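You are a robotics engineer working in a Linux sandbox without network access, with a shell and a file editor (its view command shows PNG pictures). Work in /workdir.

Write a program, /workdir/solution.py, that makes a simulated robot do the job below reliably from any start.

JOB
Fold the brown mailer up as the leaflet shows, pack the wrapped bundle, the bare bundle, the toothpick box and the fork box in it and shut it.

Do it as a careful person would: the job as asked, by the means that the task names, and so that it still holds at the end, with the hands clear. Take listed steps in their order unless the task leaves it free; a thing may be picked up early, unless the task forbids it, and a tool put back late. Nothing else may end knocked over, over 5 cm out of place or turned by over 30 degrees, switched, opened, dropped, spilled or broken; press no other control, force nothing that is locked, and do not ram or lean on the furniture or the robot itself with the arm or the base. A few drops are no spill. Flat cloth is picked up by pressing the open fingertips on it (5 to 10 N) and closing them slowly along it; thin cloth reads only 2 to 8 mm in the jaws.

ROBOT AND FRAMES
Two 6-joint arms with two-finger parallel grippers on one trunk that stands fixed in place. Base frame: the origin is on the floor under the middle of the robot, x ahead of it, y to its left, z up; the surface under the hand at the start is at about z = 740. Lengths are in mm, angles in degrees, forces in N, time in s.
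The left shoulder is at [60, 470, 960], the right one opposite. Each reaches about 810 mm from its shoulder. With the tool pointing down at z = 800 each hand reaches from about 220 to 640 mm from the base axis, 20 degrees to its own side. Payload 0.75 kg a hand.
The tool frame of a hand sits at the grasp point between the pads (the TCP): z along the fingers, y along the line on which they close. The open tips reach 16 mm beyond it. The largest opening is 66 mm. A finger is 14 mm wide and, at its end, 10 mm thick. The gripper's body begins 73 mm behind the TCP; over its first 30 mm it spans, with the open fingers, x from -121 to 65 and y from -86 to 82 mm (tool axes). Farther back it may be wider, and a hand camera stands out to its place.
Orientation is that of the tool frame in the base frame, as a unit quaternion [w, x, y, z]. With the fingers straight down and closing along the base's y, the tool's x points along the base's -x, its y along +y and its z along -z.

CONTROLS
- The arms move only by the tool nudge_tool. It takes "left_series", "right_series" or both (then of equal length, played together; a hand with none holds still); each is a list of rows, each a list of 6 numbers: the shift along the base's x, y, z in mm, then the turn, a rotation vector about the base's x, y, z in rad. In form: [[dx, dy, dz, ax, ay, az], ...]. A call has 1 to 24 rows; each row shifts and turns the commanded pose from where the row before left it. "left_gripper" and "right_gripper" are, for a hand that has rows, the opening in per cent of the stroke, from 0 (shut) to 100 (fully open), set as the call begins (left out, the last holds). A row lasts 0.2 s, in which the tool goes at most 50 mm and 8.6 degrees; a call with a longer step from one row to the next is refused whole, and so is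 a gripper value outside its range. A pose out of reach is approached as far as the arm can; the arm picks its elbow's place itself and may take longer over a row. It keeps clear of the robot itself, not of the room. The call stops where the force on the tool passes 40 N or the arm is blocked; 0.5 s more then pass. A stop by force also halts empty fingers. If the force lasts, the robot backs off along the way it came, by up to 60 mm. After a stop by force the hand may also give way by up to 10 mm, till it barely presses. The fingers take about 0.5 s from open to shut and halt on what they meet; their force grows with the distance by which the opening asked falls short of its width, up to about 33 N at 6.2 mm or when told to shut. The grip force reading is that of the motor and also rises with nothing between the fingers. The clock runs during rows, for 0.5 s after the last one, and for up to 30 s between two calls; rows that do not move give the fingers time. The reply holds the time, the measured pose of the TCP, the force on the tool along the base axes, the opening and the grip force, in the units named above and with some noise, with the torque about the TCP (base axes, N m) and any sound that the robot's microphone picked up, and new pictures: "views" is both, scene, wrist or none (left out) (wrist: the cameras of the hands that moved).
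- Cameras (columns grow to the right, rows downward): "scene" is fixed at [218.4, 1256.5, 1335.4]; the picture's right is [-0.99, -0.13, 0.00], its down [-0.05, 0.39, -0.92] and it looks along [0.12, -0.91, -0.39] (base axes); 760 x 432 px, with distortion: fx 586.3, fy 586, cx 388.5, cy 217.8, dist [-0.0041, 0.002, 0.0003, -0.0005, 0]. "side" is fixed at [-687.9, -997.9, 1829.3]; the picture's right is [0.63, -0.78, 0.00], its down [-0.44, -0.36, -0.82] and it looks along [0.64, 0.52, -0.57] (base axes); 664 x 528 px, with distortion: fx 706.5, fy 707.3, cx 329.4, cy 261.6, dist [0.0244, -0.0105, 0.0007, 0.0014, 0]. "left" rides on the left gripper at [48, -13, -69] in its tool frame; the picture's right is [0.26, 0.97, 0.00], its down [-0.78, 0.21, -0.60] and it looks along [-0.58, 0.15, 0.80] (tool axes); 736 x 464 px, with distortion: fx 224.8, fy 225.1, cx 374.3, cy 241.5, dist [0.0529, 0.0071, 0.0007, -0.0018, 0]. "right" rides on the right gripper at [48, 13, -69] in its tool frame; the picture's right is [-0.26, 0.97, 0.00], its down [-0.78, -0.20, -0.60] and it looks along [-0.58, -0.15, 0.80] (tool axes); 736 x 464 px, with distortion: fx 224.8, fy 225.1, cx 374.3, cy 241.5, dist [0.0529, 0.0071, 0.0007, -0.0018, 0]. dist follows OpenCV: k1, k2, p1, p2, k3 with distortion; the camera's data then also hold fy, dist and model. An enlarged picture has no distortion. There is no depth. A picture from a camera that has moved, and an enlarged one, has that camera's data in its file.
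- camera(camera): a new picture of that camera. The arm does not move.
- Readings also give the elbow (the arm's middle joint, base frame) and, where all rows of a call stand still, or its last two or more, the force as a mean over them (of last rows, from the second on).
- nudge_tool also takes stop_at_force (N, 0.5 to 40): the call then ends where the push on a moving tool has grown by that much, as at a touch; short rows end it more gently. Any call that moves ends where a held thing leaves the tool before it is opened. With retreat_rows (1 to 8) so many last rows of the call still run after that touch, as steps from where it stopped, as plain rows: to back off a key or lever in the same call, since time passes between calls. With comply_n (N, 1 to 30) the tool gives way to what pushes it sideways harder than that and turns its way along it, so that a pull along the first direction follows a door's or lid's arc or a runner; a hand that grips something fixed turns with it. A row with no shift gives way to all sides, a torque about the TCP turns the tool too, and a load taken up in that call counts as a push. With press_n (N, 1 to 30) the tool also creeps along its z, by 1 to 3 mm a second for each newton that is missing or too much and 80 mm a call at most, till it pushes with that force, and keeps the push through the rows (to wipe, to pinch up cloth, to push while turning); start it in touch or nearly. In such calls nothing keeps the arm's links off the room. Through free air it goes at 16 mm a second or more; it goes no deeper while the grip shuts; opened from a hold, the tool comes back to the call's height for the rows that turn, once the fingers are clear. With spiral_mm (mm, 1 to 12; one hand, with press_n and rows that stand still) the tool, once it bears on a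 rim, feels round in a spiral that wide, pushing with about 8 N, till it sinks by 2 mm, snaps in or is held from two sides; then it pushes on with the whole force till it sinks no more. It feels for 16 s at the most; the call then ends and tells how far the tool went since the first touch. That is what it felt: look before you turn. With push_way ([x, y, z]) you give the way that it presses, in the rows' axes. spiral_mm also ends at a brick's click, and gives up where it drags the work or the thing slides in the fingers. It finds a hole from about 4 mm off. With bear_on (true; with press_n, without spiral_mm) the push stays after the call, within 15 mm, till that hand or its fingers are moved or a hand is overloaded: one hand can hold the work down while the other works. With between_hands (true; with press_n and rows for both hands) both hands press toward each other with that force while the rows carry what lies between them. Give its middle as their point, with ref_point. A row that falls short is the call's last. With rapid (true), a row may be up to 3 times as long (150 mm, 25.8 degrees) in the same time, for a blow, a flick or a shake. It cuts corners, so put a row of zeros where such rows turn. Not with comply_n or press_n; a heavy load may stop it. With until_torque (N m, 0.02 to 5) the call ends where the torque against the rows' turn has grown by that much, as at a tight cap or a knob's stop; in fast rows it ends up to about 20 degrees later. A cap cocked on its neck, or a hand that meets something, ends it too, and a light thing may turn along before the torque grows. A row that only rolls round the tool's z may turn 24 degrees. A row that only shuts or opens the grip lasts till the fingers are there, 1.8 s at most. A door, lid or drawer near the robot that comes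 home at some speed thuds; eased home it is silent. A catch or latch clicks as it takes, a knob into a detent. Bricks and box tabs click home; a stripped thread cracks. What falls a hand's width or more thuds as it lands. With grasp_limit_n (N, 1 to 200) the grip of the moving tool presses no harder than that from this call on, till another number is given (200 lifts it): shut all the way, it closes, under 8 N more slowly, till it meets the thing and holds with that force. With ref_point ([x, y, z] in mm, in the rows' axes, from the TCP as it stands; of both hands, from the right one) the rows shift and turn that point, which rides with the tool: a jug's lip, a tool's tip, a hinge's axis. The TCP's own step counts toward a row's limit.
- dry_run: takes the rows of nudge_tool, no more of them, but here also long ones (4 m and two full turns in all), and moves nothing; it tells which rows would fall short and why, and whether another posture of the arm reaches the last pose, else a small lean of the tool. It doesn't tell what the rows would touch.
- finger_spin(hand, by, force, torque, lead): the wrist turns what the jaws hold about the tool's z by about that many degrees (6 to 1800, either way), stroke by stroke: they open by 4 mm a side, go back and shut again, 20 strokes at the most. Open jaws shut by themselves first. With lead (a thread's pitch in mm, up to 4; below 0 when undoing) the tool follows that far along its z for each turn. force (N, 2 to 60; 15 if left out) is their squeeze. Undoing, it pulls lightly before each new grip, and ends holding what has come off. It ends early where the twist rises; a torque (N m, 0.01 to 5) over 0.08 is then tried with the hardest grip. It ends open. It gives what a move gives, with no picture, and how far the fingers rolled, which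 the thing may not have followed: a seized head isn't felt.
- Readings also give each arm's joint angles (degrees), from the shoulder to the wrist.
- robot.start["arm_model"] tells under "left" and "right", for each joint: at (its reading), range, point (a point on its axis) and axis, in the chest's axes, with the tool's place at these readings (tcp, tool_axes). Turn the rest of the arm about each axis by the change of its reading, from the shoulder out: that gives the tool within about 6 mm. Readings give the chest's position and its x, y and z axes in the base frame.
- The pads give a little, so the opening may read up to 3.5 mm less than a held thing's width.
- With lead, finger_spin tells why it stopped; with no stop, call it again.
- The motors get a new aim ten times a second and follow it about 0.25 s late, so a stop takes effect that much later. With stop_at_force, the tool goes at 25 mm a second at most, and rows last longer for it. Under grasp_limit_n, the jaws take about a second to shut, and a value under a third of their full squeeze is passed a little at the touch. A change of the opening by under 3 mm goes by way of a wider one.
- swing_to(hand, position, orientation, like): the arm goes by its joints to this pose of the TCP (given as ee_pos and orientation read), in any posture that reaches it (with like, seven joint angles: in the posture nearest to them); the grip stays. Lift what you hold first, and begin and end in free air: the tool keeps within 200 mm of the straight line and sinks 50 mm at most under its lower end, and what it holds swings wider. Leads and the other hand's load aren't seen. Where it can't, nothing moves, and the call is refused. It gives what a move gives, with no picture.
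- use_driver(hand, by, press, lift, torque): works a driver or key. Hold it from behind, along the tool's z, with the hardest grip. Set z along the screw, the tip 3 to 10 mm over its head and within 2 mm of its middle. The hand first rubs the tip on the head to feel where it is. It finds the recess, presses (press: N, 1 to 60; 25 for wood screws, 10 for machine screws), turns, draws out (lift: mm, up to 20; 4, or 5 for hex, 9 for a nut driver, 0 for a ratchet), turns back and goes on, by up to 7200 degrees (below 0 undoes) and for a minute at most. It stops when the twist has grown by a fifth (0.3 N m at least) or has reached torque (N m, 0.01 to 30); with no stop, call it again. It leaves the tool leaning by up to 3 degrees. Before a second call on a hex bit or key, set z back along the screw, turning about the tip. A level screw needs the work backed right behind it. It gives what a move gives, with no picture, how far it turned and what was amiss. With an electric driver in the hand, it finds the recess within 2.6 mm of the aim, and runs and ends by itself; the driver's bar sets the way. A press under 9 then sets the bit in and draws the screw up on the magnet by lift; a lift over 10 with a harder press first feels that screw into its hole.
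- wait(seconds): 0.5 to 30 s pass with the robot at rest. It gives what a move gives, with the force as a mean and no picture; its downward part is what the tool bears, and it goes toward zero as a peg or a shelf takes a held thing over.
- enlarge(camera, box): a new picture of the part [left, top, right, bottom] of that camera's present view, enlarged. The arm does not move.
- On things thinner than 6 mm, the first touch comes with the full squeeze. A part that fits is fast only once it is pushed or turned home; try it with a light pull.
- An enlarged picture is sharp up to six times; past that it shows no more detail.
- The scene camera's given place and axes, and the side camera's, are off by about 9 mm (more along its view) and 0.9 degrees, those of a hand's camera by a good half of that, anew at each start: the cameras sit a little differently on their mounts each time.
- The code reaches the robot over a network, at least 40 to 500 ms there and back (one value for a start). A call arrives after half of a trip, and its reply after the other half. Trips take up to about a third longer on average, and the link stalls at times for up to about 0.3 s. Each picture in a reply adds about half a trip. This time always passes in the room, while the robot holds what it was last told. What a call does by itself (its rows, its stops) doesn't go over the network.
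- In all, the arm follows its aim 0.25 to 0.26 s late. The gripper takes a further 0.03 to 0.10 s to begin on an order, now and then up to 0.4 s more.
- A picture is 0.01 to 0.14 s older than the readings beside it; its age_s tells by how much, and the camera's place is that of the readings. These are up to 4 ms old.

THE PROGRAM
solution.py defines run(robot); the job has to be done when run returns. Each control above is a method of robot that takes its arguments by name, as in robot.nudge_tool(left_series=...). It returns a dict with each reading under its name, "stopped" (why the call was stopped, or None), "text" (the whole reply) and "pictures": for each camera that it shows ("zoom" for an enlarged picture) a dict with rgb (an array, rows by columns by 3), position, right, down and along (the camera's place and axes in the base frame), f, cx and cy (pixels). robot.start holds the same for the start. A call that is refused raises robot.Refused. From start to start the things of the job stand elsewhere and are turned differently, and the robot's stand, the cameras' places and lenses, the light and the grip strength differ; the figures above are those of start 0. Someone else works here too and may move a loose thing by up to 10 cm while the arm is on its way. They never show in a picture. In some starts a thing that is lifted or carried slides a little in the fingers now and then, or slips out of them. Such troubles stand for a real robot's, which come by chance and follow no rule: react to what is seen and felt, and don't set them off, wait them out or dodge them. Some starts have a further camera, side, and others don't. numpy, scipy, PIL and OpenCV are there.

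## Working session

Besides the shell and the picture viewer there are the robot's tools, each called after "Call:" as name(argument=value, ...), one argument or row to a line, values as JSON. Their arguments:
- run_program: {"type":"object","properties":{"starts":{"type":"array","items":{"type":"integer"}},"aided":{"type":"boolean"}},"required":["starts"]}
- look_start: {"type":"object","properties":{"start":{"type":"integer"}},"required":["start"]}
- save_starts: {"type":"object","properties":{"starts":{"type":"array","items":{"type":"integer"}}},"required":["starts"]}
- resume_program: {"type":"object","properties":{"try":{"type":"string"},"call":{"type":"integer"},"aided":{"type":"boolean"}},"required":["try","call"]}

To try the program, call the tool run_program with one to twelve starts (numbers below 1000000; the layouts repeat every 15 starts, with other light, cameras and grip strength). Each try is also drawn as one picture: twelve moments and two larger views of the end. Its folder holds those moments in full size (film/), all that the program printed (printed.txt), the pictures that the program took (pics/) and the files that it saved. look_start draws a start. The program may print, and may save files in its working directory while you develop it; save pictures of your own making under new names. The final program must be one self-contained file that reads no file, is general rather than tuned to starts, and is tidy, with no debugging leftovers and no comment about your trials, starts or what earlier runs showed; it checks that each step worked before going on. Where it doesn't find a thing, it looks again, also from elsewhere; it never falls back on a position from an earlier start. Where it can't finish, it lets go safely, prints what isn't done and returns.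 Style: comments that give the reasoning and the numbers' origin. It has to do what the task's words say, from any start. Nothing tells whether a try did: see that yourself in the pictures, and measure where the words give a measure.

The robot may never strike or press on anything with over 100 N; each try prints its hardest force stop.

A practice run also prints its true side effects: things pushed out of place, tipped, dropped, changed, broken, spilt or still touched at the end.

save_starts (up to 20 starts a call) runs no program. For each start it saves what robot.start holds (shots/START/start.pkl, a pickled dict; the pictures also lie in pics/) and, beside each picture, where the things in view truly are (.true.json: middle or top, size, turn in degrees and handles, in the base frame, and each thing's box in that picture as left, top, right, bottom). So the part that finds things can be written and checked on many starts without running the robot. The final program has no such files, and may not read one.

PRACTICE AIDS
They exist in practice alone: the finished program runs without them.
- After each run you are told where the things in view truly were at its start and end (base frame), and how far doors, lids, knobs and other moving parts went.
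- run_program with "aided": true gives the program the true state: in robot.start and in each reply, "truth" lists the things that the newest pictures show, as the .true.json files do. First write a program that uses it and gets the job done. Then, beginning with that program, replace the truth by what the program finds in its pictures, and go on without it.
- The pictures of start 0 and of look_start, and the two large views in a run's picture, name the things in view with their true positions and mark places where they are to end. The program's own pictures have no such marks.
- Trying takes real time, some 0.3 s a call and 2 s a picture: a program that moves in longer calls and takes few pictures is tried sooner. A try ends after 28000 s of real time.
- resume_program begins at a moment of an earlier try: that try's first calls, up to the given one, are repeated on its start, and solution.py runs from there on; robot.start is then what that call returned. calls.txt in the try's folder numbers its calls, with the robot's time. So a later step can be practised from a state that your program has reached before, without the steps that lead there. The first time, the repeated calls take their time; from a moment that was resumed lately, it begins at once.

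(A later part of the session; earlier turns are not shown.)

```bash
cd /workdir; cat src/a_math.py src/b_kin.py src/c_mailer.py src/f_arm.py
```

```text
import time
import numpy as np
import cv2
from scipy.optimize import least_squares
from scipy.spatial.transform import Rotation

HANDS = ("left", "right")
SIDE = {"left": 1.0, "right": -1.0}     # sign of y on each hand's own side
EX, EY, EZ = np.eye(3)
TABLE = 740.0
OPEN = 66.0                             # the widest opening
TIP = np.array([0.0, 0.0, 16.0])        # the middle between the fingers' ends (tool frame)
PAD_X, PAD_Y = 7.0, 9.5                 # half a finger's width, and its thickness


def unit(v):
    v = np.asarray(v, float)
    return v / np.linalg.norm(v)


def rot(axis, degrees):
    return cv2.Rodrigues(unit(axis) * np.radians(degrees))[0]


def expm(vector):
    return cv2.Rodrigues(np.asarray(vector, float))[0]


def logm(R):
    return Rotation.from_matrix(R).as_rotvec()


def pose(R=np.eye(3), p=(0, 0, 0)):
    T = np.eye(4)
    T[:3, :3], T[:3, 3] = R, p
    return T


def inv(T):
    return pose(T[:3, :3].T, -T[:3, :3].T @ T[:3, 3])


def apply(T, points):
    return np.asarray(points, float) @ T[:3, :3].T + T[:3, 3]


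def turn_about(point, axis, degrees):
    R = rot(axis, degrees)
    return pose(R, point - R @ point)


def blend(A, B, s):
    """The pose a share s of the way from A to B."""
    R = expm(s * logm(B[:3, :3] @ A[:3, :3].T)) @ A[:3, :3]
    return pose(R, (1 - s) * A[:3, 3] + s * B[:3, 3])


def read_pose(reply, hand):
    w, x, y, z = reply[hand + "_orientation"]
    return pose(Rotation.from_quat([x, y, z, w]).as_matrix(), reply[hand + "_ee_pos"])


def read_joints(reply, hand):
    """The six joints that move; the third of the seven readings is a dummy."""
    return np.delete(np.array(reply[hand + "_joint angles"], float), 2)


def twist(x):
    """The pose of a small shift (mm) and turn (rad)."""
    return pose(expm(x[3:6]), x[:3])


def untwist(T):
    return np.concatenate([T[:3, 3], logm(T[:3, :3])])


def on_table(x, y, yaw):
    return pose(rot(EZ, yaw), (x, y, TABLE))


def yaw_of(T):
    return np.degrees(np.arctan2(T[1, 0], T[0, 0]))


def spread(mm, degrees):
    """Six standard deviations, for a shift and a turn."""
    return np.concatenate([np.broadcast_to(mm, 3), np.radians(np.broadcast_to(degrees, 3))])


class Trouble(Exception):
    """A step did not work and could not be put right."""


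class Chain:
    """An arm's kinematics. The right arm reads as the mirror image of the left one."""

    def __init__(self, start, hand):
        model = start["arm_model"][hand]
        points = np.array(model["point"])
        self.side = SIDE[hand]
        self.shoulder = points[1] + np.round(start["chest position"], -1)
        self.upper = np.linalg.norm(points[3] - points[1])
        self.fore = np.linalg.norm(points[5] - points[3])
        self.hand = np.linalg.norm(model["tcp"] - points[5])
        elbow = points[3] - points[1]
        self.crank = np.degrees(np.arctan2(np.hypot(*elbow[:2]), elbow[2])) - model["at"][1]
        self.range = np.delete(np.array(model["range"]), 2, 0)

    def frames(self, q):
        """The tool's pose, and each joint's axis and a point on it."""
        s = self.side
        R1 = rot(EZ, -s * q[0])
        elbow = self.shoulder + R1 @ rot(EY, q[1] + self.crank) @ EZ * self.upper
        R3 = R1 @ rot(EY, q[1] + q[2])
        wrist = elbow + R3[:, 2] * self.fore
        R4 = R3 @ rot(EZ, -s * q[3])
        R5 = R4 @ rot(EY, q[4])
        R6 = R5 @ rot(EZ, -s * q[5])
        axes = np.array([-s * EZ, R1[:, 1], R1[:, 1], -s * R3[:, 2], R4[:, 1], -s * R5[:, 2]])
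        points = np.array([self.shoulder, self.shoulder, elbow, wrist, wrist, wrist])
        return pose(R6, wrist + R6[:, 2] * self.hand), axes, points

    def forward(self, q):
        return self.frames(q)[0]

    def inverse(self, T, near):
        """Elbow-up joints for a pose; of the two wrist postures the one nearer to `near`."""
        s = self.side
        w = T[:3, 3] - T[:3, 2] * self.hand - self.shoulder
        d = min(np.linalg.norm(w), self.upper + self.fore - 0.5)
        lean = np.arctan2(np.hypot(w[0], w[1]), w[2])
        a = np.arccos((self.upper ** 2 + d * d - self.fore ** 2) / (2 * self.upper * d))
        b = np.arccos((self.fore ** 2 + d * d - self.upper ** 2) / (2 * self.fore * d))
        q0 = -s * np.degrees(np.arctan2(w[1], w[0]))
        q1 = np.degrees(lean - a) - self.crank
        q2 = np.degrees(lean + b) - q1
        M = (rot(EZ, -s * q0) @ rot(EY, q1 + q2)).T @ T[:3, :3]
        roll = -s * np.degrees(np.arctan2(M[1, 2], M[0, 2]))
        bend = np.degrees(np.arccos(np.clip(M[2, 2], -1, 1)))
        spin = -s * np.degrees(np.arctan2(M[2, 1], -M[2, 0]))
        options = np.array([[q0, q1, q2, roll, bend, spin], [q0, q1, q2, roll + 180, -bend, spin + 180]])
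        options = near + (options - near + 180) % 360 - 180
        return options[np.argmin(np.abs(options - near).sum(1))]

    def margin(self, T, near):
        """How far a pose is inside the arm's limits: the least of the joints' room in degrees and the reach in mm."""
        q = self.inverse(T, near)
        reach = self.upper + self.fore - np.linalg.norm(T[:3, 3] - T[:3, 2] * self.hand - self.shoulder)
        return min(reach, (q - self.range[:, 0]).min(), (self.range[:, 1] - q).min())


# ---------------------------------------------------------------------------
# The mailer. Its frame: origin in the middle of the floor panel's underside, X toward the lid,
# Y to the left, Z up. All sizes (mm) were measured on rectified pictures of the flat blank.
# ---------------------------------------------------------------------------
CARD = 3.0
HALF_DEPTH, HALF_LENGTH, WALL = 55.5, 137.2, 56.8      # between the creases
LID_X, TUCK_X, TUCK_END = 112.3, 220.4, 272.0
EAR_Y, WING_Y, TOP_Y, INNER_Y, INNER_END = 133.8, 126.2, 194.4, 201.0, 255.0


def both_halves(points):
    return points + [(x, -y) for x, y in points[::-1]]


def die_cut():
    """name: (parent, point on the crease, way from the crease into the panel, outline)."""
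    ear = [(58.0, EAR_Y), (58.0, 180.5), (61.5, 184.5), (94.0, 184.5), (109.0, 160.0), (110.5, EAR_Y)]
    wing = [(113.5, WING_Y), (115.5, 134.0), (121.5, 144.0), (131.0, 154.0), (144.5, 164.0), (161.0, 174.0),
            (197.0, 174.0), (213.0, WING_Y)]
    panels = {
        "floor": (None, None, None, both_halves([(-HALF_DEPTH, HALF_LENGTH), (HALF_DEPTH, HALF_LENGTH)])),
        "front": ("floor", (-HALF_DEPTH, 0), (-1, 0), both_halves(
            [(-101.0, 0.1), (-104.0, 8.0), (-112.0, 11.0), (-112.0, EAR_Y), (-HALF_DEPTH, EAR_Y)])),
        "back": ("floor", (HALF_DEPTH, 0), (1, 0), both_halves([(HALF_DEPTH, EAR_Y), (LID_X, EAR_Y)])),
        "lid": ("back", (LID_X, 0), (1, 0), both_halves([(LID_X, WING_Y), (TUCK_X, WING_Y)])),
        "tuck": ("lid", (TUCK_X, 0), (1, 0), both_halves(
            [(TUCK_X, 122.5), (251.0, 122.0), (261.5, 119.0), (269.0, 111.5), (TUCK_END, 101.0)])),
    }
    for hand, s in SIDE.items():
        for name, parent, y, outline in (
                ("front ear", "front", EAR_Y, [(-x, y) for x, y in ear]),
                ("back ear", "back", EAR_Y, ear),
                ("wing", "lid", WING_Y, wing),
                ("outer", "floor", HALF_LENGTH, [(-56.3, HALF_LENGTH), (-56.3, TOP_Y), (56.3, TOP_Y), (56.3, HALF_LENGTH)]),
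                ("top", hand + " outer", TOP_Y, [(-52.5, TOP_Y), (-52.5, INNER_Y), (52.5, INNER_Y), (52.5, TOP_Y)]),
                ("inner", hand + " top", INNER_Y, [(-52.5, INNER_Y), (-50.8, INNER_END), (50.8, INNER_END), (52.5, INNER_Y)])):
            panels[f"{hand} {name}"] = (parent, (0, s * y), (0, s), [(a, s * b) for a, b in outline])
    return panels


PANELS = die_cut()
NAMES = list(PANELS)
HINGES = NAMES[1:]
MAP_ORIGIN, MAP_SCALE = np.array([-130.0, -280.0]), 2


def panel_map():
    """The flat blank as a raster of panel numbers (-1: no card)."""
    raster = np.full((560 * MAP_SCALE, 420 * MAP_SCALE), -1, np.int16)
    for k, name in enumerate(NAMES):
        corners = (np.array(PANELS[name][3]) - MAP_ORIGIN) * MAP_SCALE
        cv2.fillPoly(raster, [np.round(corners).astype(np.int32)], k)
    return raster


PANEL_MAP = panel_map()


def panel_at(flat):
    cell = np.round(np.clip((flat[..., :2] - MAP_ORIGIN) * MAP_SCALE, 0, np.array(PANEL_MAP.shape[::-1]) - 1))
    cell = cell.astype(int)
    return PANEL_MAP[cell[..., 1], cell[..., 0]]


def panel_poses(frame, angles):
    """For each panel the pose that takes its flat coordinates (z = 0 in mid-card) to the base frame."""
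    poses = {"floor": frame @ pose(p=(0, 0, CARD / 2))}
    for name in HINGES:
        parent, point, way, _ = PANELS[name]
        poses[name] = poses[parent] @ turn_about(np.append(point, 0.0), np.cross(np.append(way, 0), EZ),
                                                 angles.get(name, 0.0))
    return poses


def edge_samples(spacing=7.0):
    """Points along every panel's rim: panel number, flat place, outward normal, and whether it is a cut edge."""
    rows = []
    for k, name in enumerate(NAMES):
        corners = np.array(PANELS[name][3], float)
        for a, b in zip(corners, np.roll(corners, -1, 0)):
            length = np.linalg.norm(b - a)
            if length < 6:
                continue
            normal = np.array([b[1] - a[1], a[0] - b[0]]) / length
            if panel_at((a + b) / 2 + 1.5 * normal) == k:
                normal = -normal
            count = max(1, int(length / spacing))
            for s in (np.arange(count) + 0.5) / count:
                point = a + s * (b - a)
                beyond = panel_at(point + 1.2 * normal)
                joined = beyond >= 0 and (PANELS[NAMES[beyond]][0] == name or PANELS[name][0] == NAMES[beyond])
                rows.append([k, *point, *normal, not joined])
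    return np.array(rows)


RIM = edge_samples()


# ---------------------------------------------------------------------------
# Moving the arms
# ---------------------------------------------------------------------------
# A joint rests behind its command by sag and friction. In degrees, fitted to logged free moves:
# SAG per N m of the arm's own weight, and DRAG plus LOAD_DRAG per N m against the way it last turned.
SAG = np.array([0, 0.2, 0.083, 0.3, 0.18, 0])
DRAG = np.array([0.17, 0.62, 0.0, 0.15, 0.28, 0.18])
LOAD_DRAG = np.array([0, 0.08, 0.15, 0, 0, 0])
GIVE = 1 / np.array([0.75, 4.6, 4.0, 0.3, 0.65, 0.3])       # degrees per N m from outside
NO_PUSH = np.zeros(3)


class Arm:
    """Turns wanted true poses into commanded ones, and readings into true poses."""

    def __init__(self, start, hand):
        self.name = hand
        self.chain = Chain(start, hand)
        self.offset = np.zeros(6)        # true joint angles less their readings
        self.given_mount = inv(read_pose(start, hand)) @ View(start["pictures"][hand]).given
        self.mount = self.given_mount    # the camera in the tool frame
        self.update(start)
        self.trim = np.zeros(6)          # what is learnt of the lag beyond the fitted figures
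        self.rebase()

    def update(self, reply):
        self.joints = self.chain.inverse(read_pose(reply, self.name), read_joints(reply, self.name))
        self.opening = reply[self.name + "_opening"]
        self.force = np.array(reply[self.name + "_ft_force"])

    @property
    def pose(self):
        return self.chain.forward(self.joints + self.offset)

    @property
    def goal(self):
        return self.chain.forward(self.aim + self.offset)

    def margin(self, T):
        return self.chain.margin(T, self.aim)

    def weight_torque(self, q):
        """N m at each joint, from rough link masses (kg) of an arm of this size."""
        T, axes, points = self.chain.frames(q)
        elbow, wrist = points[2], points[3]
        links = ((0.8, 0.69 * elbow + 0.31 * points[0], 2), (0.32, 0.65 * elbow + 0.35 * wrist, 3),
                 (0.41, 0.15 * elbow + 0.85 * wrist, 4), (0.72, apply(T, [-8, 0, -100]), 6))
        torque = np.zeros(6)
        for mass, centre, carried_by in links:
            torque[:carried_by] += (np.cross(centre - points, -0.00981 * mass * EZ) * axes).sum(1)[:carried_by]
        return torque

    def command(self, q):
        load = self.weight_torque(q)
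        T, axes, points = self.chain.frames(q)
        effort = (np.cross(tip_of(T) - points, self.push / 1000) * axes).sum(1)
        friction = self.heading * (DRAG + LOAD_DRAG * np.abs(load - effort))
        return self.chain.forward(q - SAG * load + GIVE * effort + friction + self.trim)

    def rebase(self):
        """At the start and after a stop the robot is told to stay just where it is."""
        self.aim = self.joints.copy()    # the readings that the last row asked for
        self.heading = np.zeros(6)       # -1..1: which way each joint last turned
        self.push = NO_PUSH              # N that the fingertips are to put on what they touch
        self.sent = self.command(self.aim)

    def row(self, T, push):
        """The row that brings the tool to the true pose T, pushing there with that force."""
        q = self.chain.inverse(T, self.aim + self.offset) - self.offset
        self.heading = np.clip(self.heading + (q - self.aim) / 0.15, -1, 1)
        self.aim, self.push = q, push
        before, self.sent = self.sent, self.command(q)
        return [*(self.sent[:3, 3] - before[:3, 3]), *logm(self.sent[:3, :3] @ before[:3, :3].T)]


def hand_pose(place, along, across, point=TIP):
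    """The TCP pose with the tool's `point` at `place`, the fingers pointing `along`, the camera toward `across`."""
    z = unit(along)
    x = unit(across - z * np.dot(across, z))
    R = np.column_stack([x, np.cross(z, x), z])
    return pose(R, place - R @ point)


def tip_of(T):
    return apply(T, TIP)


class Rig:
    """Both arms, moved together along paths of true poses."""

    def __init__(self, robot):
        self.robot = robot
        self.arms = {hand: Arm(robot.start, hand) for hand in HANDS}
        self.reply = robot.start

    def move(self, paths, speed=120.0, grip=None, free=(), views=None, pause=0, **options):
        """Runs each hand through its list of poses; the k-th poses of both hands are reached together.

        Hands named in `free` end in free air, so what they miss their aim by is learnt as trim.
        """
        paths = {hand: [w if isinstance(w, tuple) else (w, NO_PUSH) for w in (path if isinstance(path, list) else [path])]
                 for hand, path in paths.items()}
        steps = {hand: [] for hand in paths}
        last = {hand: (self.arms[hand].goal, self.arms[hand].push) for hand in paths}
        for k in range(max(map(len, paths.values()))):
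            goal = {hand: path[min(k, len(path) - 1)] for hand, path in paths.items()}
            # A row lasts 0.2 s. One degree counts as 5 mm, which leaves the lag's share room within a row's limits.
            change = np.array([untwist(inv(last[hand][0]) @ goal[hand][0]) for hand in paths])
            length = max(np.linalg.norm(change[:, :3], axis=1).max(), 5 * np.degrees(np.linalg.norm(change[:, 3:], axis=1).max()))
            ramp = max(np.linalg.norm(goal[hand][1] - last[hand][1]) for hand in paths) / 3      # 3 N a row
            count = max(1, int(np.ceil(max(length / (0.2 * speed), ramp) - 0.05)))
            for hand in paths:
                (A, a), (B, b) = last[hand], goal[hand]
                steps[hand] += [(blend(A, B, s), a + s * (b - a)) for s in np.arange(1, count + 1) / count]
            last = goal
        for hand in paths:
            steps[hand] += [last[hand]] * pause
        total = len(next(iter(steps.values())))
        for first in range(0, total, 24):
            call = {hand + "_series": [self.arms[hand].row(*step) for step in steps[hand][first:first + 24]] for hand in paths}
            if first == 0:
                call.update({hand + "_gripper": float(np.clip(mm / 0.66, 0, 100)) for hand, mm in (grip or {}).items()})
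            if views and first + 24 >= total:
                call["views"] = views
            self.reply = self.robot.nudge_tool(**call, **options)
            for arm in self.arms.values():
                arm.update(self.reply)
            TRACE(self, paths)
            short = [hand for hand in paths if self.reply["stopped"] or hand + " hand out of reach" in self.reply["text"]]
            for hand in short:
                self.arms[hand].rebase()
            if short:
                return self.reply
        for hand in free:
            arm = self.arms[hand]
            arm.trim += 0.6 * np.clip(arm.aim - arm.joints, -0.6, 0.6)
        return self.reply
```

```bash
cd /workdir; cat src/d_view.py src/e_fit.py src/g_calib.py src/h_job.py src/y_debug.py
```

```text
# ---------------------------------------------------------------------------
# Pictures
# ---------------------------------------------------------------------------
class View:
    """One picture, made free of distortion, with its camera's pose (x right, y down, z along)."""

    def __init__(self, picture):
        rgb = np.ascontiguousarray(picture["rgb"], np.uint8)
        self.K = np.array([[picture["f"], 0, picture["cx"]], [0, picture.get("fy", picture["f"]), picture["cy"]], [0, 0, 1]])
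        if picture.get("dist") is not None:
            rgb = cv2.undistort(rgb, self.K, np.array(picture["dist"], float))
        axes = np.array([picture["right"], picture["down"], picture["along"]], float).T
        self.given = pose(Rotation.from_matrix(axes).as_matrix(), picture["position"])
        self.pose = self.given
        self.rgb = rgb
        self.size = np.array(rgb.shape[1::-1])
        # Logarithms turn shade and colour cast into plain offsets; the 6 tames the grain in the dark.
        log = np.log(cv2.GaussianBlur(rgb.astype(np.float32), (0, 0), 0.7) + 6)
        self.light = log.mean(2)
        self.warm = log[..., 0] - log[..., 2]
        self.green = log[..., 1] - (log[..., 0] + log[..., 2]) / 2
        self.dark = np.percentile(self.light, 90) - 1.15

    def project(self, points, camera=None):
        c = apply(inv(self.pose if camera is None else camera), points)
        depth = np.maximum(c[..., 2:], 1.0)
        return c[..., :2] / depth * self.K[[0, 1], [0, 1]] + self.K[:2, 2], c[..., 2]

    def rays(self, pixels):
        xy = (np.asarray(pixels, float) - self.K[:2, 2]) / self.K[[0, 1], [0, 1]]
        return np.concatenate([xy, np.ones_like(xy[..., :1])], -1) @ self.pose[:3, :3].T

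    def on_plane(self, pixels, z):
        rays = self.rays(pixels)
        return self.pose[:3, 3] + rays * ((z - self.pose[2, 3]) / rays[..., 2:])

    def inside(self, pixels, border=0):
        return ((pixels >= border) & (pixels <= self.size - 1 - border)).all(-1)


def sample(image, pixels):
    pixels = np.asarray(pixels, np.float32)
    if not pixels.size:
        return np.zeros(pixels.shape[:-1] + image.shape[2:], image.dtype)
    flat = pixels.reshape(-1, pixels.shape[-2], 2)
    return cv2.remap(image, flat[..., 0], flat[..., 1], cv2.INTER_LINEAR,
                     borderMode=cv2.BORDER_REPLICATE).reshape(pixels.shape[:-1] + image.shape[2:])


def cast(poses, origin, rays):
    """For rays from one origin: the first panel hit (-1: none), and at what multiple of the ray."""
    first = np.full(rays.shape[:-1], -1)
    reach = np.full(rays.shape[:-1], np.inf)
    for k, name in enumerate(NAMES):
        T = poses[name]
        o, d = (origin - T[:3, 3]) @ T[:3, :3], rays @ T[:3, :3]
        t = -o[2] / np.where(np.abs(d[..., 2]) < 1e-9, 1e-9, d[..., 2])
        hit = (t > 0) & (t < reach) & (panel_at(o + t[..., None] * d) == k)
        first[hit], reach[hit] = k, t[hit]
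    return first, reach


def lineage(name):
    """The hinges that move a panel."""
    return [] if name == "floor" else lineage(PANELS[name][0]) + [name]


MOVED_BY = np.array([[hinge in lineage(name) for hinge in HINGES] for name in NAMES])


def outline_points(view, poses):
    """Rim points that the model shows against something other than card: panel, place, pixel, outward way."""
    panel = RIM[:, 0].astype(int)
    T = np.array([poses[name] for name in NAMES])[panel]
    mid = np.einsum("nij,nj->ni", T[:, :3, :2], RIM[:, 1:3]) + T[:, :3, 3]
    out = np.einsum("nij,nj->ni", T[:, :3, :2], RIM[:, 3:5])
    face = T[:, :3, 2]
    eye = view.pose[:3, 3]
    # The plane through the eye and the edge touches the card at whichever face lies farther out.
    across = np.cross(np.cross(face, out), mid - eye)
    across *= np.sign((across * out).sum(1, keepdims=True)) / np.linalg.norm(across, axis=1, keepdims=True)
    points = mid + face * np.sign((across * face).sum(1, keepdims=True)) * CARD / 2
    pixels, depth = view.project(points)
    way = (across @ view.pose[:3, :3])[:, :2]
    way /= np.linalg.norm(way, axis=1, keepdims=True) + 1e-9
    keep = (depth > 25) & view.inside(pixels, 4)
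    _, reach = cast(poses, eye, mid - 0.7 * out - eye)
    keep &= reach > 1 - 2.5 / np.maximum(depth, 1)
    behind, _ = cast(poses, eye, view.rays(np.stack([pixels + way * 3, pixels + way * 6])))
    keep &= (behind < 0).all(0)
    return panel[keep], points[keep], pixels[keep], way[keep]


def peak(score, curve):
    """Per row: where the score is highest, refined by a parabola through the curve, and that score."""
    best = np.clip(score.argmax(1), 1, score.shape[1] - 2)
    rows = np.arange(len(best))
    a, b, c = curve[rows, best - 1], curve[rows, best], curve[rows, best + 1]
    return best + np.clip(0.5 * (a - c) / np.minimum(a - 2 * b + c, -1e-6), -1, 1), score[rows, best]


def find_outline(view, pixels, way, span):
    """Along each normal: the offset (px) of the step from warm card to paler ground, and a 0..1 weight."""
    steps = np.arange(-span - 5, span + 6)
    where = pixels[:, None] + way[:, None] * steps[None, :, None]
    warm, light = sample(view.warm, where), sample(view.light, where)
    n = len(steps) - 10

    def band(values, first):
        return sum(values[:, first + k:first + k + n] for k in range(3)) / 3
    drop = band(warm, 1) - band(warm, 7)
    lit = np.minimum(band(light, 0), band(light, 8)) > view.dark
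    slope = warm[:, 4:4 + n] - warm[:, 6:6 + n]
    score = np.where(lit & (drop > 0.18), slope, 0) * (1 - 0.5 * (steps[5:-5] / span) ** 2)
    offset, height = peak(score, slope)
    hidden = ~lit[:, max(0, span - 3):span + 4].any(1) & (height <= 0.04)
    return offset - span, np.where(hidden, -1.0, height > 0.04)


def pull_of(view, points, way):
    """Pixels gained along `way` per mm that each point moves, in the camera's axes; and the points in those axes."""
    c = apply(inv(view.pose), points)
    return np.column_stack([way, -(way * c[:, :2]).sum(1) / c[:, 2]]) * view.K[0, 0] / c[:, 2:], c


class Fit:
    """Fits the mailer's frame, its creases and the cameras' poses to the edges in some pictures.

    Each unknown is tied to its first value by a standard deviation; a crease without one stays as given.
    """

    def __init__(self, views, frame, angles, frame_sd, angle_sd, camera_sd, spans):
        self.views, self.frame, self.angles = views, frame, dict(angles)
        first = [frame, np.array([angles.get(name, 0.0) for name in HINGES])] + [view.pose for view in views]
        sd = np.concatenate([frame_sd, [angle_sd.get(name, 0) for name in HINGES], *camera_sd])
        stiffness = 1 / np.maximum(sd, 1e-5) ** 2
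        for span in spans:
            found = [self.measure(view, span) for view in views]
            for _ in range(3):
                J, miss, weight = self.linearise(found, span)
                now = np.array([self.angles.get(name, 0.0) for name in HINGES])
                drift = np.concatenate([untwist(inv(first[0]) @ self.frame), now - first[1]]
                                       + [untwist(inv(T) @ view.pose) for T, view in zip(first[2:], views)])
                # Wide searches find many wrong edges, so they count for less against the first values.
                self.evidence = J.T @ (J * weight[:, None])
                tie = stiffness * max(1.0, span / 3) ** 2
                step = np.linalg.solve(self.evidence + np.diag(tie), J.T @ (weight * miss) - tie * drift)
                self.frame = self.frame @ twist(step[:6])
                self.angles = dict(zip(HINGES, now + step[6:6 + len(HINGES)]))
                for k, view in enumerate(views):
                    view.pose = view.pose @ twist(step[6 + len(HINGES) + 6 * k:])
        self.doubt = dict(zip(HINGES, np.sqrt(np.diag(np.linalg.inv(self.evidence + np.diag(stiffness))))[6:]))
        self.panel = np.concatenate([f[0] for f in found])
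        self.matched = weight > 0.4
        self.share = self.matched.mean() if len(weight) else 0.0

    def measure(self, view, span):
        poses = panel_poses(self.frame, self.angles)
        panel, points, pixels, way = outline_points(view, poses)
        offset, weight = find_outline(view, pixels, way, span)
        seen = weight >= 0
        T = np.array([inv(poses[name]) for name in NAMES])[panel]
        flat = np.einsum("nij,nj->ni", T[:, :3, :3], points) + T[:, :3, 3]
        return panel[seen], flat[seen], (pixels + way * offset[:, None])[seen], way[seen], weight[seen]

    def linearise(self, found, span):
        poses = panel_poses(self.frame, self.angles)
        stack = np.array([poses[name] for name in NAMES])
        pivots = np.array([apply(poses[name], [*PANELS[name][1], 0]) for name in HINGES])
        axes = np.array([poses[name][:3, :3] @ np.cross([*PANELS[name][2], 0], EZ) for name in HINGES])
        blocks, misses, weights = [], [], []
        for k, (view, (panel, flat, target, way, weight)) in enumerate(zip(self.views, found)):
            points = np.einsum("nij,nj->ni", stack[panel, :3, :3], flat) + stack[panel, :3, 3]
            miss = ((target - view.project(points)[0]) * way).sum(1)
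            pull, c = pull_of(view, points, way)
            world = pull @ view.pose[:3, :3].T
            J = np.zeros((len(panel), 6 + len(HINGES) + 6 * len(self.views)))
            J[:, :3] = world @ self.frame[:3, :3]
            J[:, 3:6] = np.cross(points - self.frame[:3, 3], world) @ self.frame[:3, :3]
            lever = np.cross(points[:, None] - pivots, world[:, None])
            J[:, 6:6 + len(HINGES)] = np.radians((lever * axes).sum(2)) * MOVED_BY[panel]
            J[:, 6 + len(HINGES) + 6 * k:][:, :6] = np.column_stack([-pull, -np.cross(c, pull)])
            blocks.append(J)
            misses.append(miss)
            weights.append(weight / (1 + (miss / (0.3 * span)) ** 2) ** 2)
        return np.concatenate(blocks), np.concatenate(misses), np.concatenate(weights)


def table_warmth(view):
    """How warm the bare table looks in this camera. Card lies 0.4 above it, and nothing large lies below."""
    grid = np.stack(np.meshgrid(np.arange(270, 640, 8.0), np.arange(-450, 500, 8.0), [TABLE]), -1).reshape(-1, 3)
    pixels, depth = view.project(grid)
    pixels = pixels[view.inside(pixels) & (depth > 20)]
    if len(pixels) < 50:
        raise Trouble("a picture does not show the table")
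    warm = sample(view.warm, pixels)[sample(view.light, pixels) > view.dark + 0.3]
    low = np.percentile(warm, 15)
    return np.median(warm[warm < low + 0.18])


def find_blank(view):
    """The flat blank's rough frame, as seen from the view's pose, and the share of the picture that agrees."""
    cell, corner = 5.0, np.array([-50.0, -550.0])
    grid = np.stack(np.meshgrid(corner[0] + cell * np.arange(200), corner[1] + cell * np.arange(220), [TABLE]), -1)[:, :, 0]
    pixels, depth = view.project(grid)
    warm = sample(view.warm, pixels) - table_warmth(view)
    seen = view.inside(pixels) & (depth > 20) & (sample(view.light, pixels) > view.dark)
    card = (np.where((warm > 0.22) & (warm < 0.65), 1, -1) * seen).astype(np.float32)
    around = np.stack(np.meshgrid(*[cell * np.arange(-62, 63)] * 2), -1)
    best = (-np.inf,)
    for yaw in np.arange(-45.0, 46, 3):
        shape = (panel_at(around @ rot(EZ, yaw)[:2, :2]) >= 0).astype(np.uint8)
        template = (2.0 * shape - cv2.dilate(shape, np.ones((11, 11), np.uint8))).astype(np.float32)
        _, score, _, at = cv2.minMaxLoc(cv2.matchTemplate(card, template, cv2.TM_CCORR))
        if score > best[0]:
            shown = (np.abs(template) * seen[at[1]:at[1] + 125, at[0]:at[0] + 125]).sum()
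            best = (score, on_table(*(corner + cell * (np.array(at) + 62)), yaw), score / max(shown, 2000))
    return best[1], best[2]


def finger_edges():
    """Points on the outline of the open fingers' ends (tool frame), the outline's way there, and the way out."""
    rows = []
    for s in (1, -1):
        for u in np.arange(3.0, 36, 3):
            rows.append([(8.3 + 0.2 * u, s * (OPEN / 2 + 2.3 + 0.434 * u), 16 - u), (0.2, s * 0.434, -1), (1, s * 0.3, 0.3)])
            rows.append([(-1.5 - 0.361 * u, s * (OPEN / 2 + 0.099 * u), 16 - u), (-0.361, s * 0.099, -1), (-1, -s, 0)])
        rows += [[(x, s * OPEN / 2, 16), (1, 0, 0), (0, -s, 1)] for x in (1.0, 3.4, 5.8)]
    return np.array(rows).transpose(1, 0, 2)


MOUNT_SD = spread((3, 3, 6), 0.35)       # the task's "good half" of 9 mm and 0.9 degrees, most along the view


def fit_mount(views, given):
    """Where a hand camera sits in the tool frame, from its open black fingers; also that fit's information."""
    points, along, outward = finger_edges()
    view, x = views[0], np.zeros(6)
    grey = np.median([v.rgb.astype(np.float32).mean(2) for v in views], 0).astype(np.float32)
    for span in (26, 16, 8, 4, 3):
        mount = given @ twist(x)
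        pixels = view.project(points, mount)[0]
        way = (view.project(points + along, mount)[0] - pixels)[:, ::-1] * [1, -1]
        way *= (np.sign(((view.project(points + outward, mount)[0] - pixels) * way).sum(1)) / np.hypot(*way.T))[:, None]
        steps = np.arange(-span - 3, span + 4)
        profile = sample(grey, pixels[:, None] + way[:, None] * steps[None, :, None])
        slope = profile[:, 4:-2] - profile[:, 2:-4]
        offset, height = peak(slope * (profile[:, 6:] > 1.6 * profile[:, :-6]), slope)
        target, seen = pixels + way * (offset - span)[:, None], height > 12

        def misses(x):
            miss = ((view.project(points, given @ twist(x))[0] - target) * way).sum(1)
            return np.concatenate([miss * seen / max(0.7, span / 6), x / MOUNT_SD])
        result = least_squares(misses, x, loss="cauchy", x_scale=MOUNT_SD)
        x = result.x
    if (seen & (np.abs(result.fun[:-6]) < 1.5)).mean() < 0.6:
        raise Trouble("a hand camera does not show its fingertips")
    return given @ twist(x), result.jac.T @ result.jac


# ---------------------------------------------------------------------------
# Calibration: the flat blank is a target of known shape for the hand cameras
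# ---------------------------------------------------------------------------
OFFSET_SD = np.array([1.0, 1.5, 1.5, 2.5, 2.5, 2.5])      # degrees; together the task's 2 to 6
STILL = spread(0, 0)


def sight_blank(view):
    """A camera's pose in the flat blank's frame and the information on it, or None if the blank is not clear."""
    frame, agreement = find_blank(view)
    if agreement < 0.5:
        return None
    fit = Fit([view], frame, {}, STILL, {}, [spread(20, 4)], (20, 14, 10, 6, 4, 3, 3))
    if fit.matched.sum() < 60 or fit.share < 0.6:
        return None
    return inv(frame) @ view.pose, fit.evidence[-6:, -6:]


def calibrate(arms, sightings, mounts, frames):
    """Sets the arms' joint offsets and camera mounts; returns the blank's frames.

    A sighting is (hand, joint readings, number of the blank's frame, camera pose in it, information).
    """
    # The joints' play lets a camera lie about 0.7 mm and 0.12 degrees off any rigid model.
    play = np.diag(spread(0.7, 0.12) ** 2)
    roots = [np.linalg.cholesky(np.linalg.inv(np.linalg.inv(s[4] + 1e-4 * np.linalg.inv(play)) + play)).T for s in sightings]

    def unpack(x):
        hands = {hand: (x[12 * k:][:6], mounts[hand][0] @ twist(x[12 * k + 6:])) for k, hand in enumerate(HANDS)}
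        return hands, [frame @ twist([*x[24 + 3 * k:][:2], 0, 0, 0, x[26 + 3 * k]]) for k, frame in enumerate(frames)]

    def misses(x):
        hands, placed = unpack(x)
        out = [root @ untwist(inv(placed[k] @ seen) @ arms[hand].chain.forward(q + hands[hand][0]) @ hands[hand][1])
               for root, (hand, q, k, seen, _) in zip(roots, sightings)]
        for k, hand in enumerate(HANDS):
            out += [x[12 * k:][:6] / OFFSET_SD, np.linalg.cholesky(mounts[hand][1]).T @ x[12 * k + 6:][:6]]
        return np.concatenate(out)
    result = least_squares(misses, np.zeros(24 + 3 * len(frames)), loss="soft_l1", f_scale=2.0, x_scale="jac")
    hands, placed = unpack(result.x)
    for hand in HANDS:
        arms[hand].offset, arms[hand].mount = hands[hand]
    return placed, np.linalg.norm(result.fun[:6 * len(sightings)].reshape(-1, 6), axis=1)


class Cell(Rig):
    """The arms together with what is known of the cameras and the mailer."""

    def __init__(self, robot):
        super().__init__(robot)
        self.frame = None                # the mailer's pose
        self.angles = {name: 0.0 for name in HINGES}
        self.scene = None                # the scene camera's true pose

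    def at(self, hand, place, along=(0, 0, -1), across=(-1, 0, 0), point=TIP):
        """A hand's pose, given in the mailer's frame as for the left hand and mirrored for the right one."""
        mirror = np.array([1, SIDE[hand], 1])
        return self.frame @ hand_pose(mirror * place, mirror * along, mirror * across, mirror * point)

    def hand_view(self, hand, picture):
        view = View(picture)
        view.pose = self.arms[hand].pose @ self.arms[hand].mount
        return view

    def survey(self):
        """Finds the blank and calibrates both arms and the scene camera on it."""
        start = self.robot.start
        self.frame = find_blank(View(start["pictures"]["left"]))[0]
        stations = (((-30, 170, 190), (0, 0, -1), (-1, 0.6, 0)), ((-70, 140, 120), (0.35, -0.2, -1), (-1, 0.1, 0)),
                    ((10, 200, 120), (0, -0.5, -1), (-0.2, 1, 0)), ((-70, 200, 90), (0.1, -0.4, -1), (-0.8, 0.8, 0)),
                    ((-40, 130, 110), (-0.1, 0, -1), (-1, -0.3, 0)))
        sightings, views = [], {hand: [] for hand in HANDS}
        for station in stations:
            reply = self.move({hand: self.at(hand, *station) for hand in HANDS}, free=HANDS, views="wrist", pause=1)
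            for hand in HANDS:
                view = self.hand_view(hand, reply["pictures"][hand])
                views[hand].append(view)
                seen = sight_blank(view)
                if seen:
                    sightings.append((hand, self.arms[hand].joints, 0, *seen))
        mounts = {hand: fit_mount(views[hand], self.arms[hand].given_mount) for hand in HANDS}
        (self.frame,), misses = calibrate(self.arms, sightings, mounts, [self.frame])
        view = View(self.robot.camera(camera="scene")["pictures"]["scene"])
        self.scene = self.frame @ sight_blank(view)[0]
        self.scene_K = view.K
        LOG("survey", len(sightings), misses, self.frame[:2, 3], yaw_of(self.frame), *[self.arms[h].offset for h in HANDS])


import pickle
_LOG = []
_T0 = time.time()
def LOG(*a):
    _LOG.append(' '.join(np.array2string(np.asarray(x), precision=1, suppress_small=True, max_line_width=300, formatter={'float_kind': lambda v: '%.1f' % v, 'int_kind': str}) if isinstance(x, np.ndarray) else ('%.2f' % x if isinstance(x, float) else str(x)) for x in a))
    open('log.txt', 'w').write('\n'.join(_LOG) + '\n')
_CALLS = [0]
QUIET = [0]; JERR = [0]
def TRACE(rig, paths):
    if QUIET[0] and not rig.reply['stopped'] and 'out of reach' not in rig.reply['text']: return
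    r = rig.reply
    o = ['  #%d t=%.1f' % (rig.robot.n, r['time_s'])]
    for h in paths:
        a = rig.arms[h]
        F = getattr(rig, 'frame', np.eye(4))
        o += [h[0].upper(), apply(inv(F), tip_of(a.pose)), 'err', (tip_of(a.pose) - tip_of(a.goal)) @ F[:3, :3], 'F', np.round(a.force).astype(int)] + (['op', '%.1f' % a.opening] if a.opening > 0.3 else [])
    if JERR[0]: o += [np.round(10 * (rig.arms[h].joints - rig.arms[h].aim)).astype(int) for h in paths]
    if r['stopped']: o += ['STOPPED', r['stopped'][:230]]
    extra = [l for l in r['text'].split('\n') if not l.startswith(('time_s', 'left', 'right', 'chest')) and l.strip()]
    if 'truth' in r: o += [ANG(r)]
    LOG(*o, *[e[:150] for e in extra if 'picture' not in e and 'camera' not in e and not e.startswith('stop')], *[l[:200] for l in r['text'].split('\n') if 'out of reach' in l])
def ANG(r):
    return ' '.join('%s=%.1f' % (t['name'][13:].replace('left ', 'L').replace('right ', 'R').replace(' wall', '').replace(' ', '_'), t['now']) for t in r.get('truth', []) if 'now' in t and abs(t['now']) > 0.25) + ' | ' + ' '.join('%d,%d,%d/%d/%d' % (*t['centre'], t['yaw']+90, t['tilt']) for t in r.get('truth', []) if t['name'] == 'brown mailer')
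class Counting:
    def __init__(self, robot, n=0):
        self._r, self.n, self.start, self.Refused = robot, n, robot.start, robot.Refused
    def __getattr__(self, name):
        f = getattr(self._r, name)
        def g(**k):
            self.n += 1
            return f(**k)
        return g
def SAVE(job, name):
    r, rep = job.robot, job.reply
    job.robot = None; job.reply = {k: v for k, v in rep.items() if k != 'pictures'}
    d = dict(job.__dict__); d['arms'] = {h: dict(a.__dict__, chain=a.chain.__dict__) for h, a in job.arms.items()}
    pickle.dump((r.n, d), open('ck_%s.pkl' % name, 'wb'))
    job.robot, job.reply = r, rep
    LOG('CHECKPOINT', name, 'call', r.n, 'real %.0f' % (time.time() - _T0))
def LOAD(cls, robot, path):
    n, d = pickle.load(open(path, 'rb'))
    job = cls.__new__(cls); job.__dict__.update(d); job.robot = Counting(robot, n); job.arms = {}
    for h, a in d['arms'].items():
        arm = Arm.__new__(Arm); arm.push = NO_PUSH; arm.__dict__.update(a); arm.chain = Chain.__new__(Chain); arm.chain.__dict__.update(a['chain']); job.arms[h] = arm
    return job
_SN = [0]
def SNAP(job, tag, centre=(0, 0, 40), width=420, cam='scene'):
    c = apply(inv(job.scene), apply(job.frame, centre)); uv = c[:2] / c[2] * job.scene_K[0, 0] + job.scene_K[:2, 2]; w = width / c[2] * job.scene_K[0, 0]
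    x0 = np.clip(uv[0] - w / 2, 0, 760 - w); y0 = np.clip(uv[1] - w * 0.284, 0, 432 - w * .568)
    r = job.robot.enlarge(camera='scene', box=[int(x0), int(y0), int(x0 + w), int(y0 + w * 0.568)])
    im = np.ascontiguousarray(r['pictures']['zoom']['rgb'][..., ::-1]).copy(); _SN[0] += 1
    cv2.putText(im, '%d %s' % (_SN[0], tag), (5, 24), 0, 0.8, (0, 0, 255), 2); cv2.imwrite('snap_%02d.jpg' % _SN[0], im)
    LOG('SNAP', _SN[0], tag, ANG(r))
    return r

def feel(j,hand,way,far,lag=1.3,step=1.0):
    a=j.arms[hand]; way=unit(way); T=a.goal; e0=(tip_of(a.goal)-tip_of(a.pose))@way; best=e0; tr=[]; q=QUIET[0]; QUIET[0]=1
    for s in np.arange(step,far+.01,step):
        j.move({hand:pose(p=way*s)@T},speed=10); e=(tip_of(a.goal)-tip_of(a.pose))@way; tr.append((e,-a.force@way)); best=min(best,e)
        if e-max(best,-0.5)>lag: break
    QUIET[0]=q
    LOG('feel',hand,apply(inv(j.frame),tip_of(a.pose)),'lag',np.array(tr)[-8:,0],'F',np.array(tr)[-8:,1])
```

```bash
cd /workdir; cat exp/e14.py; cat exp/e12.py | head -70; cat tmp/geom.py; cat tmp/snaps.py; cat build.sh; cat tmp/util.py
```

```text
def run(robot):
    j=LOAD(Cell,robot,'/workdir/runs/007_start4/ck_survey.pkl'); JERR[0]=1
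    E=np.array([7,0,16.]); X,Y,Z=j.frame[:3,:3].T
    P=lambda x,z:j.at('left',(x,25,z),(0,0,-1),(1,0,0),E)
    hold=lambda z:j.at('right',(40,0,z),(0,-0.8,-1),(-1,0,0),(0,9.5,16))
    j.move({'left':[j.at('left',(-100,100,90),(0,0,-1),(0,-1,0)),P(-120,40)],'right':hold(30)},grip={'left':0,'right':0},free=HANDS)
    j.move({'left':P(-120,5),'right':hold(8)},speed=40,free=HANDS)
    j.move({'left':P(-119,0),'right':hold(3)},speed=10)
    j.move({'left':(P(-119,0),-1*Z),'right':(hold(3),-18*Z)},speed=10)
    SNAP(j,'down',(-20,0,60),450)
    def arc(a,n,t=0):
        c,s=np.cos(np.radians(a)),np.sin(np.radians(a))
        return P(-HALF_DEPTH-56.5*c,56.5*s),n*X+t*Z
    j.move({'left':(P(-112,0),-1*Z)},speed=10)
    j.move({'left':arc(0,4)},speed=10)
    j.move({'left':arc(5,4,1)},speed=10)
    j.move({'left':[P(-112,5),P(-117,5),P(-117,0)]},speed=15)
    j.move({'left':(P(-112,0),-1*Z)},speed=10)
    j.move({'left':arc(0,5)},speed=10)
    for A in ((4,8),(12,16),(20,25),(30,35,40),(45,50)):
        j.move({'left':[arc(a,5 if a<35 else 4,min(a/6,3)) for a in A]},speed=15)
    SNAP(j,'50',(-60,0,40),350)
    SAVE(j,'a')


def run(robot):
    j=LOAD(Cell,robot,'/workdir/runs/007_start4/ck_survey.pkl'); R=j.arms['right']; out=[]
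    j.move({'left':j.at('left',(0,330,200))},grip={'left':0})
    tip=np.array([400,-200,830.]); c=tip+[0,0,110]; view=unit(c-j.scene[:3,3]); d=unit(view*[1,1,0]); down=unit(-EZ-view*(view@-EZ))
    for ac in (-d,np.cross(EZ,d)):
        j.move({'right':hand_pose(c+110*down,down,ac)},grip={'right':0},free=['right'])
        r=SNAP(j,'',apply(inv(j.frame),c-down*25),560); out.append((r['pictures']['zoom'],R.pose,j.scene,R.chain.frames(R.joints+R.offset)))
    pickle.dump(out,open('out.pkl','wb'))
exec(open('/workdir/tmp/util.py').read())
from scipy.spatial import cKDTree, ConvexHull
def _box(x,y,z): return np.array([(a,b,c) for a in x for b in y for c in z],float)
def _surf(V,d=3.5):
    H=ConvexHull(V); out=[]
    for t in V[H.simplices]:
        n=int(max(np.linalg.norm(t[0]-t[1]),np.linalg.norm(t[0]-t[2]),np.linalg.norm(t[1]-t[2]))/d)+1
        a,b=np.meshgrid(np.arange(n+1),np.arange(n+1)); k=a+b<=n
        out.append(t[0]+a[k,None]/n*(t[1]-t[0])+b[k,None]/n*(t[2]-t[0]))
    P=np.concatenate(out); return P[np.unique(np.round(P/(d*.7)).astype(int),axis=0,return_index=True)[1]]
PAD=_box((-7,7),(0,9.5),(16,-12))
FING=np.concatenate([_box((-1,7),(0.5,2),(14,)),_box((-22,20),(5,23),(-35,)),_box((-28,27),(6.5,27),(-52,)),_box((-19,20),(7,27),(-73,))])
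def _cyl(r,z0,z1): return np.array([(r*np.cos(a),r*np.sin(a),z) for a in np.arange(8)*np.pi/4 for z in (z0,z1)])
def _fixed(s): return {'rail':_box((-21,21),(-82,82),(-73,-99)),'plate':_box((-34,34),(-35,35),(-95,-99)),'cube':_box((39,65),(-s*13-13,-s*13+13),(-67,-93)),'motor':_box((-39,14),(-23,23),(-88,-133)),
   'd405':np.array([(x,y,z) for x,z in ((-118,-114),(-103,-90),(-62,-113),(-76,-138),(-38,-133),(-38,-115)) for y in (-23,23)],float),'wrist':_cyl(40,-133,-225)}
_S={'pad':_surf(PAD,2),'fing':_surf(FING)}; _F={h:{k:(V,_surf(V,4.5)) for k,V in _fixed(SIDE[h]).items()} for h in HANDS}
_FORE=_cyl(36,0,300); _FORES=_surf(_FORE,9)
_start=pickle.load(open('/workdir/shots/0/start.pkl','rb')); CH={h:Chain(_start,h) for h in HANDS}; Q0={h:read_joints(_start,h) for h in HANDS}
def parts(hand,T,g=0,q=None):
    out={}
    for s,n in ((1,'+'),(-1,'-')):
        for k,V in (('pad',PAD),('fing',FING)): out[k+n]=tuple(apply(T,(P+[0,g/2,0])*[1,s,1]) for P in (V,_S[k]))
    for k,(V,S) in _F[hand].items(): out[k]=(apply(T,V),apply(T,S))
    q=CH[hand].inverse(T,Q0[hand] if q is None else q); _,ax,pt=CH[hand].frames(q)
    F=hand_pose(pt[2],pt[3]-pt[2],ax[1],np.zeros(3)); out['fore']=(apply(F,_FORE),apply(F,_FORES))
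    return out,q
_DT={n:cv2.distanceTransform((PANEL_MAP!=k).astype(np.uint8),cv2.DIST_L2,5)/MAP_SCALE for k,n in enumerate(NAMES)}
def card_gap(P,poses,names=NAMES):
    best=(1e9,None)
    for n in names:
        L=apply(inv(poses[n]),P); c=(L[:,:2]-MAP_ORIGIN)*MAP_SCALE; cc=np.clip(c,0,np.array(PANEL_MAP.shape[::-1])-1); i=np.round(cc).astype(int)
        d=np.hypot(_DT[n][i[:,1],i[:,0]]+np.linalg.norm(c-cc,axis=1)/MAP_SCALE,np.maximum(np.abs(L[:,2])-1.5,0)).min()
        if d<best[0]: best=(d,n)
    return best
def gaps(frame,angles,hands,limit=12,skip=('pad+','pad-')):
    """hands: {hand:(T,opening)} -> text of everything nearer than limit"""
    poses=panel_poses(frame,angles); out=[]; PP={}
    for h,(T,g) in hands.items():
        P,q=parts(h,T,g); PP[h]=P; m=CH[h].margin(T,q); o=[]
        if m<limit or abs(q[4])<12: o.append('LIMIT %.0f q=%s'%(m,np.round(q).astype(int)))
        for k,(V,S) in P.items():
            if k in skip: continue
            d,n=card_gap(S,poses)
            if d<(limit if k[:4]!='fing' else 1.5): o.append('%s/%s %.0f'%(k,n,d))
            z=S[:,2].min()-TABLE
            if k[:4]!='fing' and z<25+limit/2: o.append('%s/table %.0f'%(k,z))
            st=np.maximum(S[:,0]-160,S[:,2]-838).min()
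            if st<limit: o.append('%s/stand %.0f'%(k,st))
            lf=np.maximum(np.maximum(640-S[:,0],S[:,1]+80),S[:,2]-980).min()
            if lf<limit: o.append('%s/leaflet %.0f'%(k,lf))
        out.append(h[0].upper()+': '+', '.join(o))
    if len(PP)==2:
        A,B=[np.concatenate([s for v,s in PP[h].values()]) for h in HANDS]; d,i=cKDTree(A).query(B); k=d.argmin()
        nm=[np.concatenate([[n]*len(s) for n,(v,s) in PP[h].items()]) for h in HANDS]
        if d[k]<limit+15: out.append('hands %s/%s %.0f'%(nm[0][i[k]],nm[1][k],d[k]))
    return ' | '.join(out)
def show(frame,angles,hands,az=-60,el=25,size=480,span=520,centre=(0,0,70),text=''):
    d=np.array([np.cos(np.radians(az))*np.cos(np.radians(el)),np.sin(np.radians(az))*np.cos(np.radians(el)),np.sin(np.radians(el))]); d=frame[:3,:3]@d
    r=unit(np.cross(EZ,d)); u=np.cross(d,r); c=apply(frame,centre); Z=np.full((size,size),-1e9); im=np.full((size,size,3),255,np.uint8)
    yy,xx=np.mgrid[:size,:size]
    def face(V,col):
        n=np.cross(V[1]-V[0],V[2]-V[0])
        if np.linalg.norm(n)<1e-6: n=np.cross(V[2]-V[0],V[-1]-V[0])
        n=unit(n); p=np.c_[(V-c)@r,-(V-c)@u]*size/span+size/2; m=np.zeros((size,size),np.uint8); cv2.fillPoly(m,[np.round(p).astype(np.int32)],1)
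        if abs(n@d)<0.03: cv2.polylines(im,[np.round(p).astype(np.int32)],True,tuple(int(x*.6) for x in col),2); return
        k=m>0; z=((V[0]-c)@n-((xx[k]-size/2)*(r@n)-(yy[k]-size/2)*(u@n))*span/size)/(n@d); w=z>Z[k]
        idx=tuple(a[w] for a in np.nonzero(k)); Z[idx]=z[w]; im[idx]=np.array(col)*(0.55+0.45*abs(n@unit([.3,.5,.8])))
    P=panel_poses(frame,angles)
    for k,n in enumerate(NAMES): face(apply(P[n],np.c_[PANELS[n][3],np.zeros(len(PANELS[n][3]))]),(120+k*7%30,180+k*13%30,230))
    for h,(T,g) in hands.items():
        for k,(V,S) in parts(h,T,g)[0].items():
            for t in V[ConvexHull(V).simplices]: face(t,(0,0,255) if k[:3]=='pad' else (230,130,90) if h=='left' else (110,190,110))
    cv2.putText(im,text,(4,16),0,.5,(0,0,0),1); return im
def AT(frame,hand,place,along=(0,0,-1),across=(-1,0,0),point=TIP):
    m=np.array([1,SIDE[hand],1]); return frame@hand_pose(m*place,m*along,m*across,m*point)
TRUTH=[json.load(open('/workdir/shots/%d/pics/000_scene.true.json'%k))['things'] for k in range(15)]
FRAMES=[true_frame(t) for t in TRUTH]
def check(tag,angles,spec,frames=(0,),limit=10):
    """spec: {hand:(args of AT, opening)}"""
    for k in frames:
        F=FRAMES[k] if isinstance(k,int) else k
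        print(tag,k if isinstance(k,int) else '',gaps(F,angles,{h:(AT(F,h,*a),g) for h,(a,g) in spec.items()},limit))
def pic(angles,spec,k=0,**kw):
    F=FRAMES[k] if isinstance(k,int) else k
    return show(F,angles,{h:(AT(F,h,*a),g) for h,(a,g) in spec.items()},**kw)
import sys,glob,cv2,numpy as np
d=sorted(glob.glob('/workdir/runs/%s*'%sys.argv[1]))[-1]; fs=sorted(glob.glob(d+'/snap_*.jpg'))
cols=int(sys.argv[3]) if len(sys.argv)>3 else 3
if len(sys.argv)>2 and sys.argv[2]!='all': fs=[d+'/snap_%02d.jpg'%int(i) for i in sys.argv[2].split(',')]
w=min(760,1500//cols); h=int(w*.571)
ims=[cv2.resize(cv2.imread(f),(w,h),interpolation=cv2.INTER_AREA) for f in fs]
while len(ims)%cols: ims.append(np.zeros_like(ims[0]))
cv2.imwrite('/workdir/tmp/p.png',np.vstack([np.hstack(ims[i:i+cols]) for i in range(0,len(ims),cols)]))
#!/bin/sh
# usage: build.sh exp/eNN.py
cd /workdir; cat src/[a-y]_*.py "$@" > solution.py; python3 -m py_compile solution.py
import json, glob, pickle, sys
sys.path.insert(0,'/workdir/tmp')
for _f in sorted(glob.glob('/workdir/src/[a-y]_*.py')): exec(compile(open(_f).read(),_f,'exec'))
np.set_printoptions(precision=2,suppress=True,linewidth=200)
def loadpic(p):
    j=json.load(open(p[:-4]+'.json')); j['rgb']=cv2.imread(p)[...,::-1]; return j
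def true_frame(things):
    T={t['name']:t for t in things}
    c=np.array(T['brown mailer']['centre'][:2]); yaw=np.radians(T['brown mailer']['yaw']+90)
    F={'left inner wall':(0,201),'right inner wall':(0,-201),'left outer wall':(0,137.2),'right outer wall':(0,-137.2),'left wall top':(0,194.4),'right wall top':(0,-194.4),'front wall':(-55.5,0),'back wall':(55.5,0),'left front ear':(-84.7,133.8),'right front ear':(-84.7,-133.8),'left back ear':(84.7,133.8),'right back ear':(84.7,-133.8)}
    A=[(0,0)];B=[c]
    for n,p in F.items():
        if 'brown mailer '+n in T: A.append(p);B.append(T['brown mailer '+n]['pivot'][:2])
    A=np.array(A,float);B=np.array(B,float); a=A-A.mean(0); b=B-B.mean(0)
    yaw=np.arctan2((a[:,0]*b[:,1]-a[:,1]*b[:,0]).sum(),(a*b).sum()); R=rot(EZ,np.degrees(yaw))
    return pose(R,np.append(B.mean(0)-R[:2,:2]@A.mean(0),740))
def draw(view,frame,angles,im=None,col=(0,255,0),scale=1):
    if im is None: im=cv2.resize(np.ascontiguousarray(view.rgb[...,::-1]),None,fx=scale,fy=scale,interpolation=cv2.INTER_CUBIC)
    P=panel_poses(frame,angles)
    for n in NAMES:
        c=np.array(PANELS[n][3],float); pts=np.concatenate([np.linspace(a,b,12) for a,b in zip(c,np.roll(c,-1,0))])
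        W=apply(P[n],np.c_[pts,np.zeros(len(pts))]); uv,d=view.project(W)
        k,t=cast(P,view.pose[:3,3],W-view.pose[:3,3]); vis=(t>0.985)&(d>5)
        uv=(uv+0.5)*scale-0.5
        for i in range(len(uv)-1):
            if vis[i] and vis[i+1] and np.abs(uv[i:i+2]).max()<5000: cv2.line(im,tuple(np.round(uv[i]*8).astype(int)),tuple(np.round(uv[i+1]*8).astype(int)),col,1,cv2.LINE_AA,3)
    return im
def tile(ims,cols,path,w=None):
    w=w or ims[0].shape[1]; h=int(ims[0].shape[0]*w/ims[0].shape[1])
    def fit(m):
        k=min(w/m.shape[1],h/m.shape[0]); m=cv2.resize(m,(int(m.shape[1]*k),int(m.shape[0]*k)),interpolation=cv2.INTER_AREA); o=np.zeros((h,w,3),np.uint8); o[:m.shape[0],:m.shape[1]]=m; return o
    ims=[fit(m) for m in ims]
    while len(ims)%cols: ims.append(np.zeros_like(ims[0]))
    cv2.imwrite(path,np.vstack([np.hstack(ims[i:i+cols]) for i in range(0,len(ims),cols)]))
```

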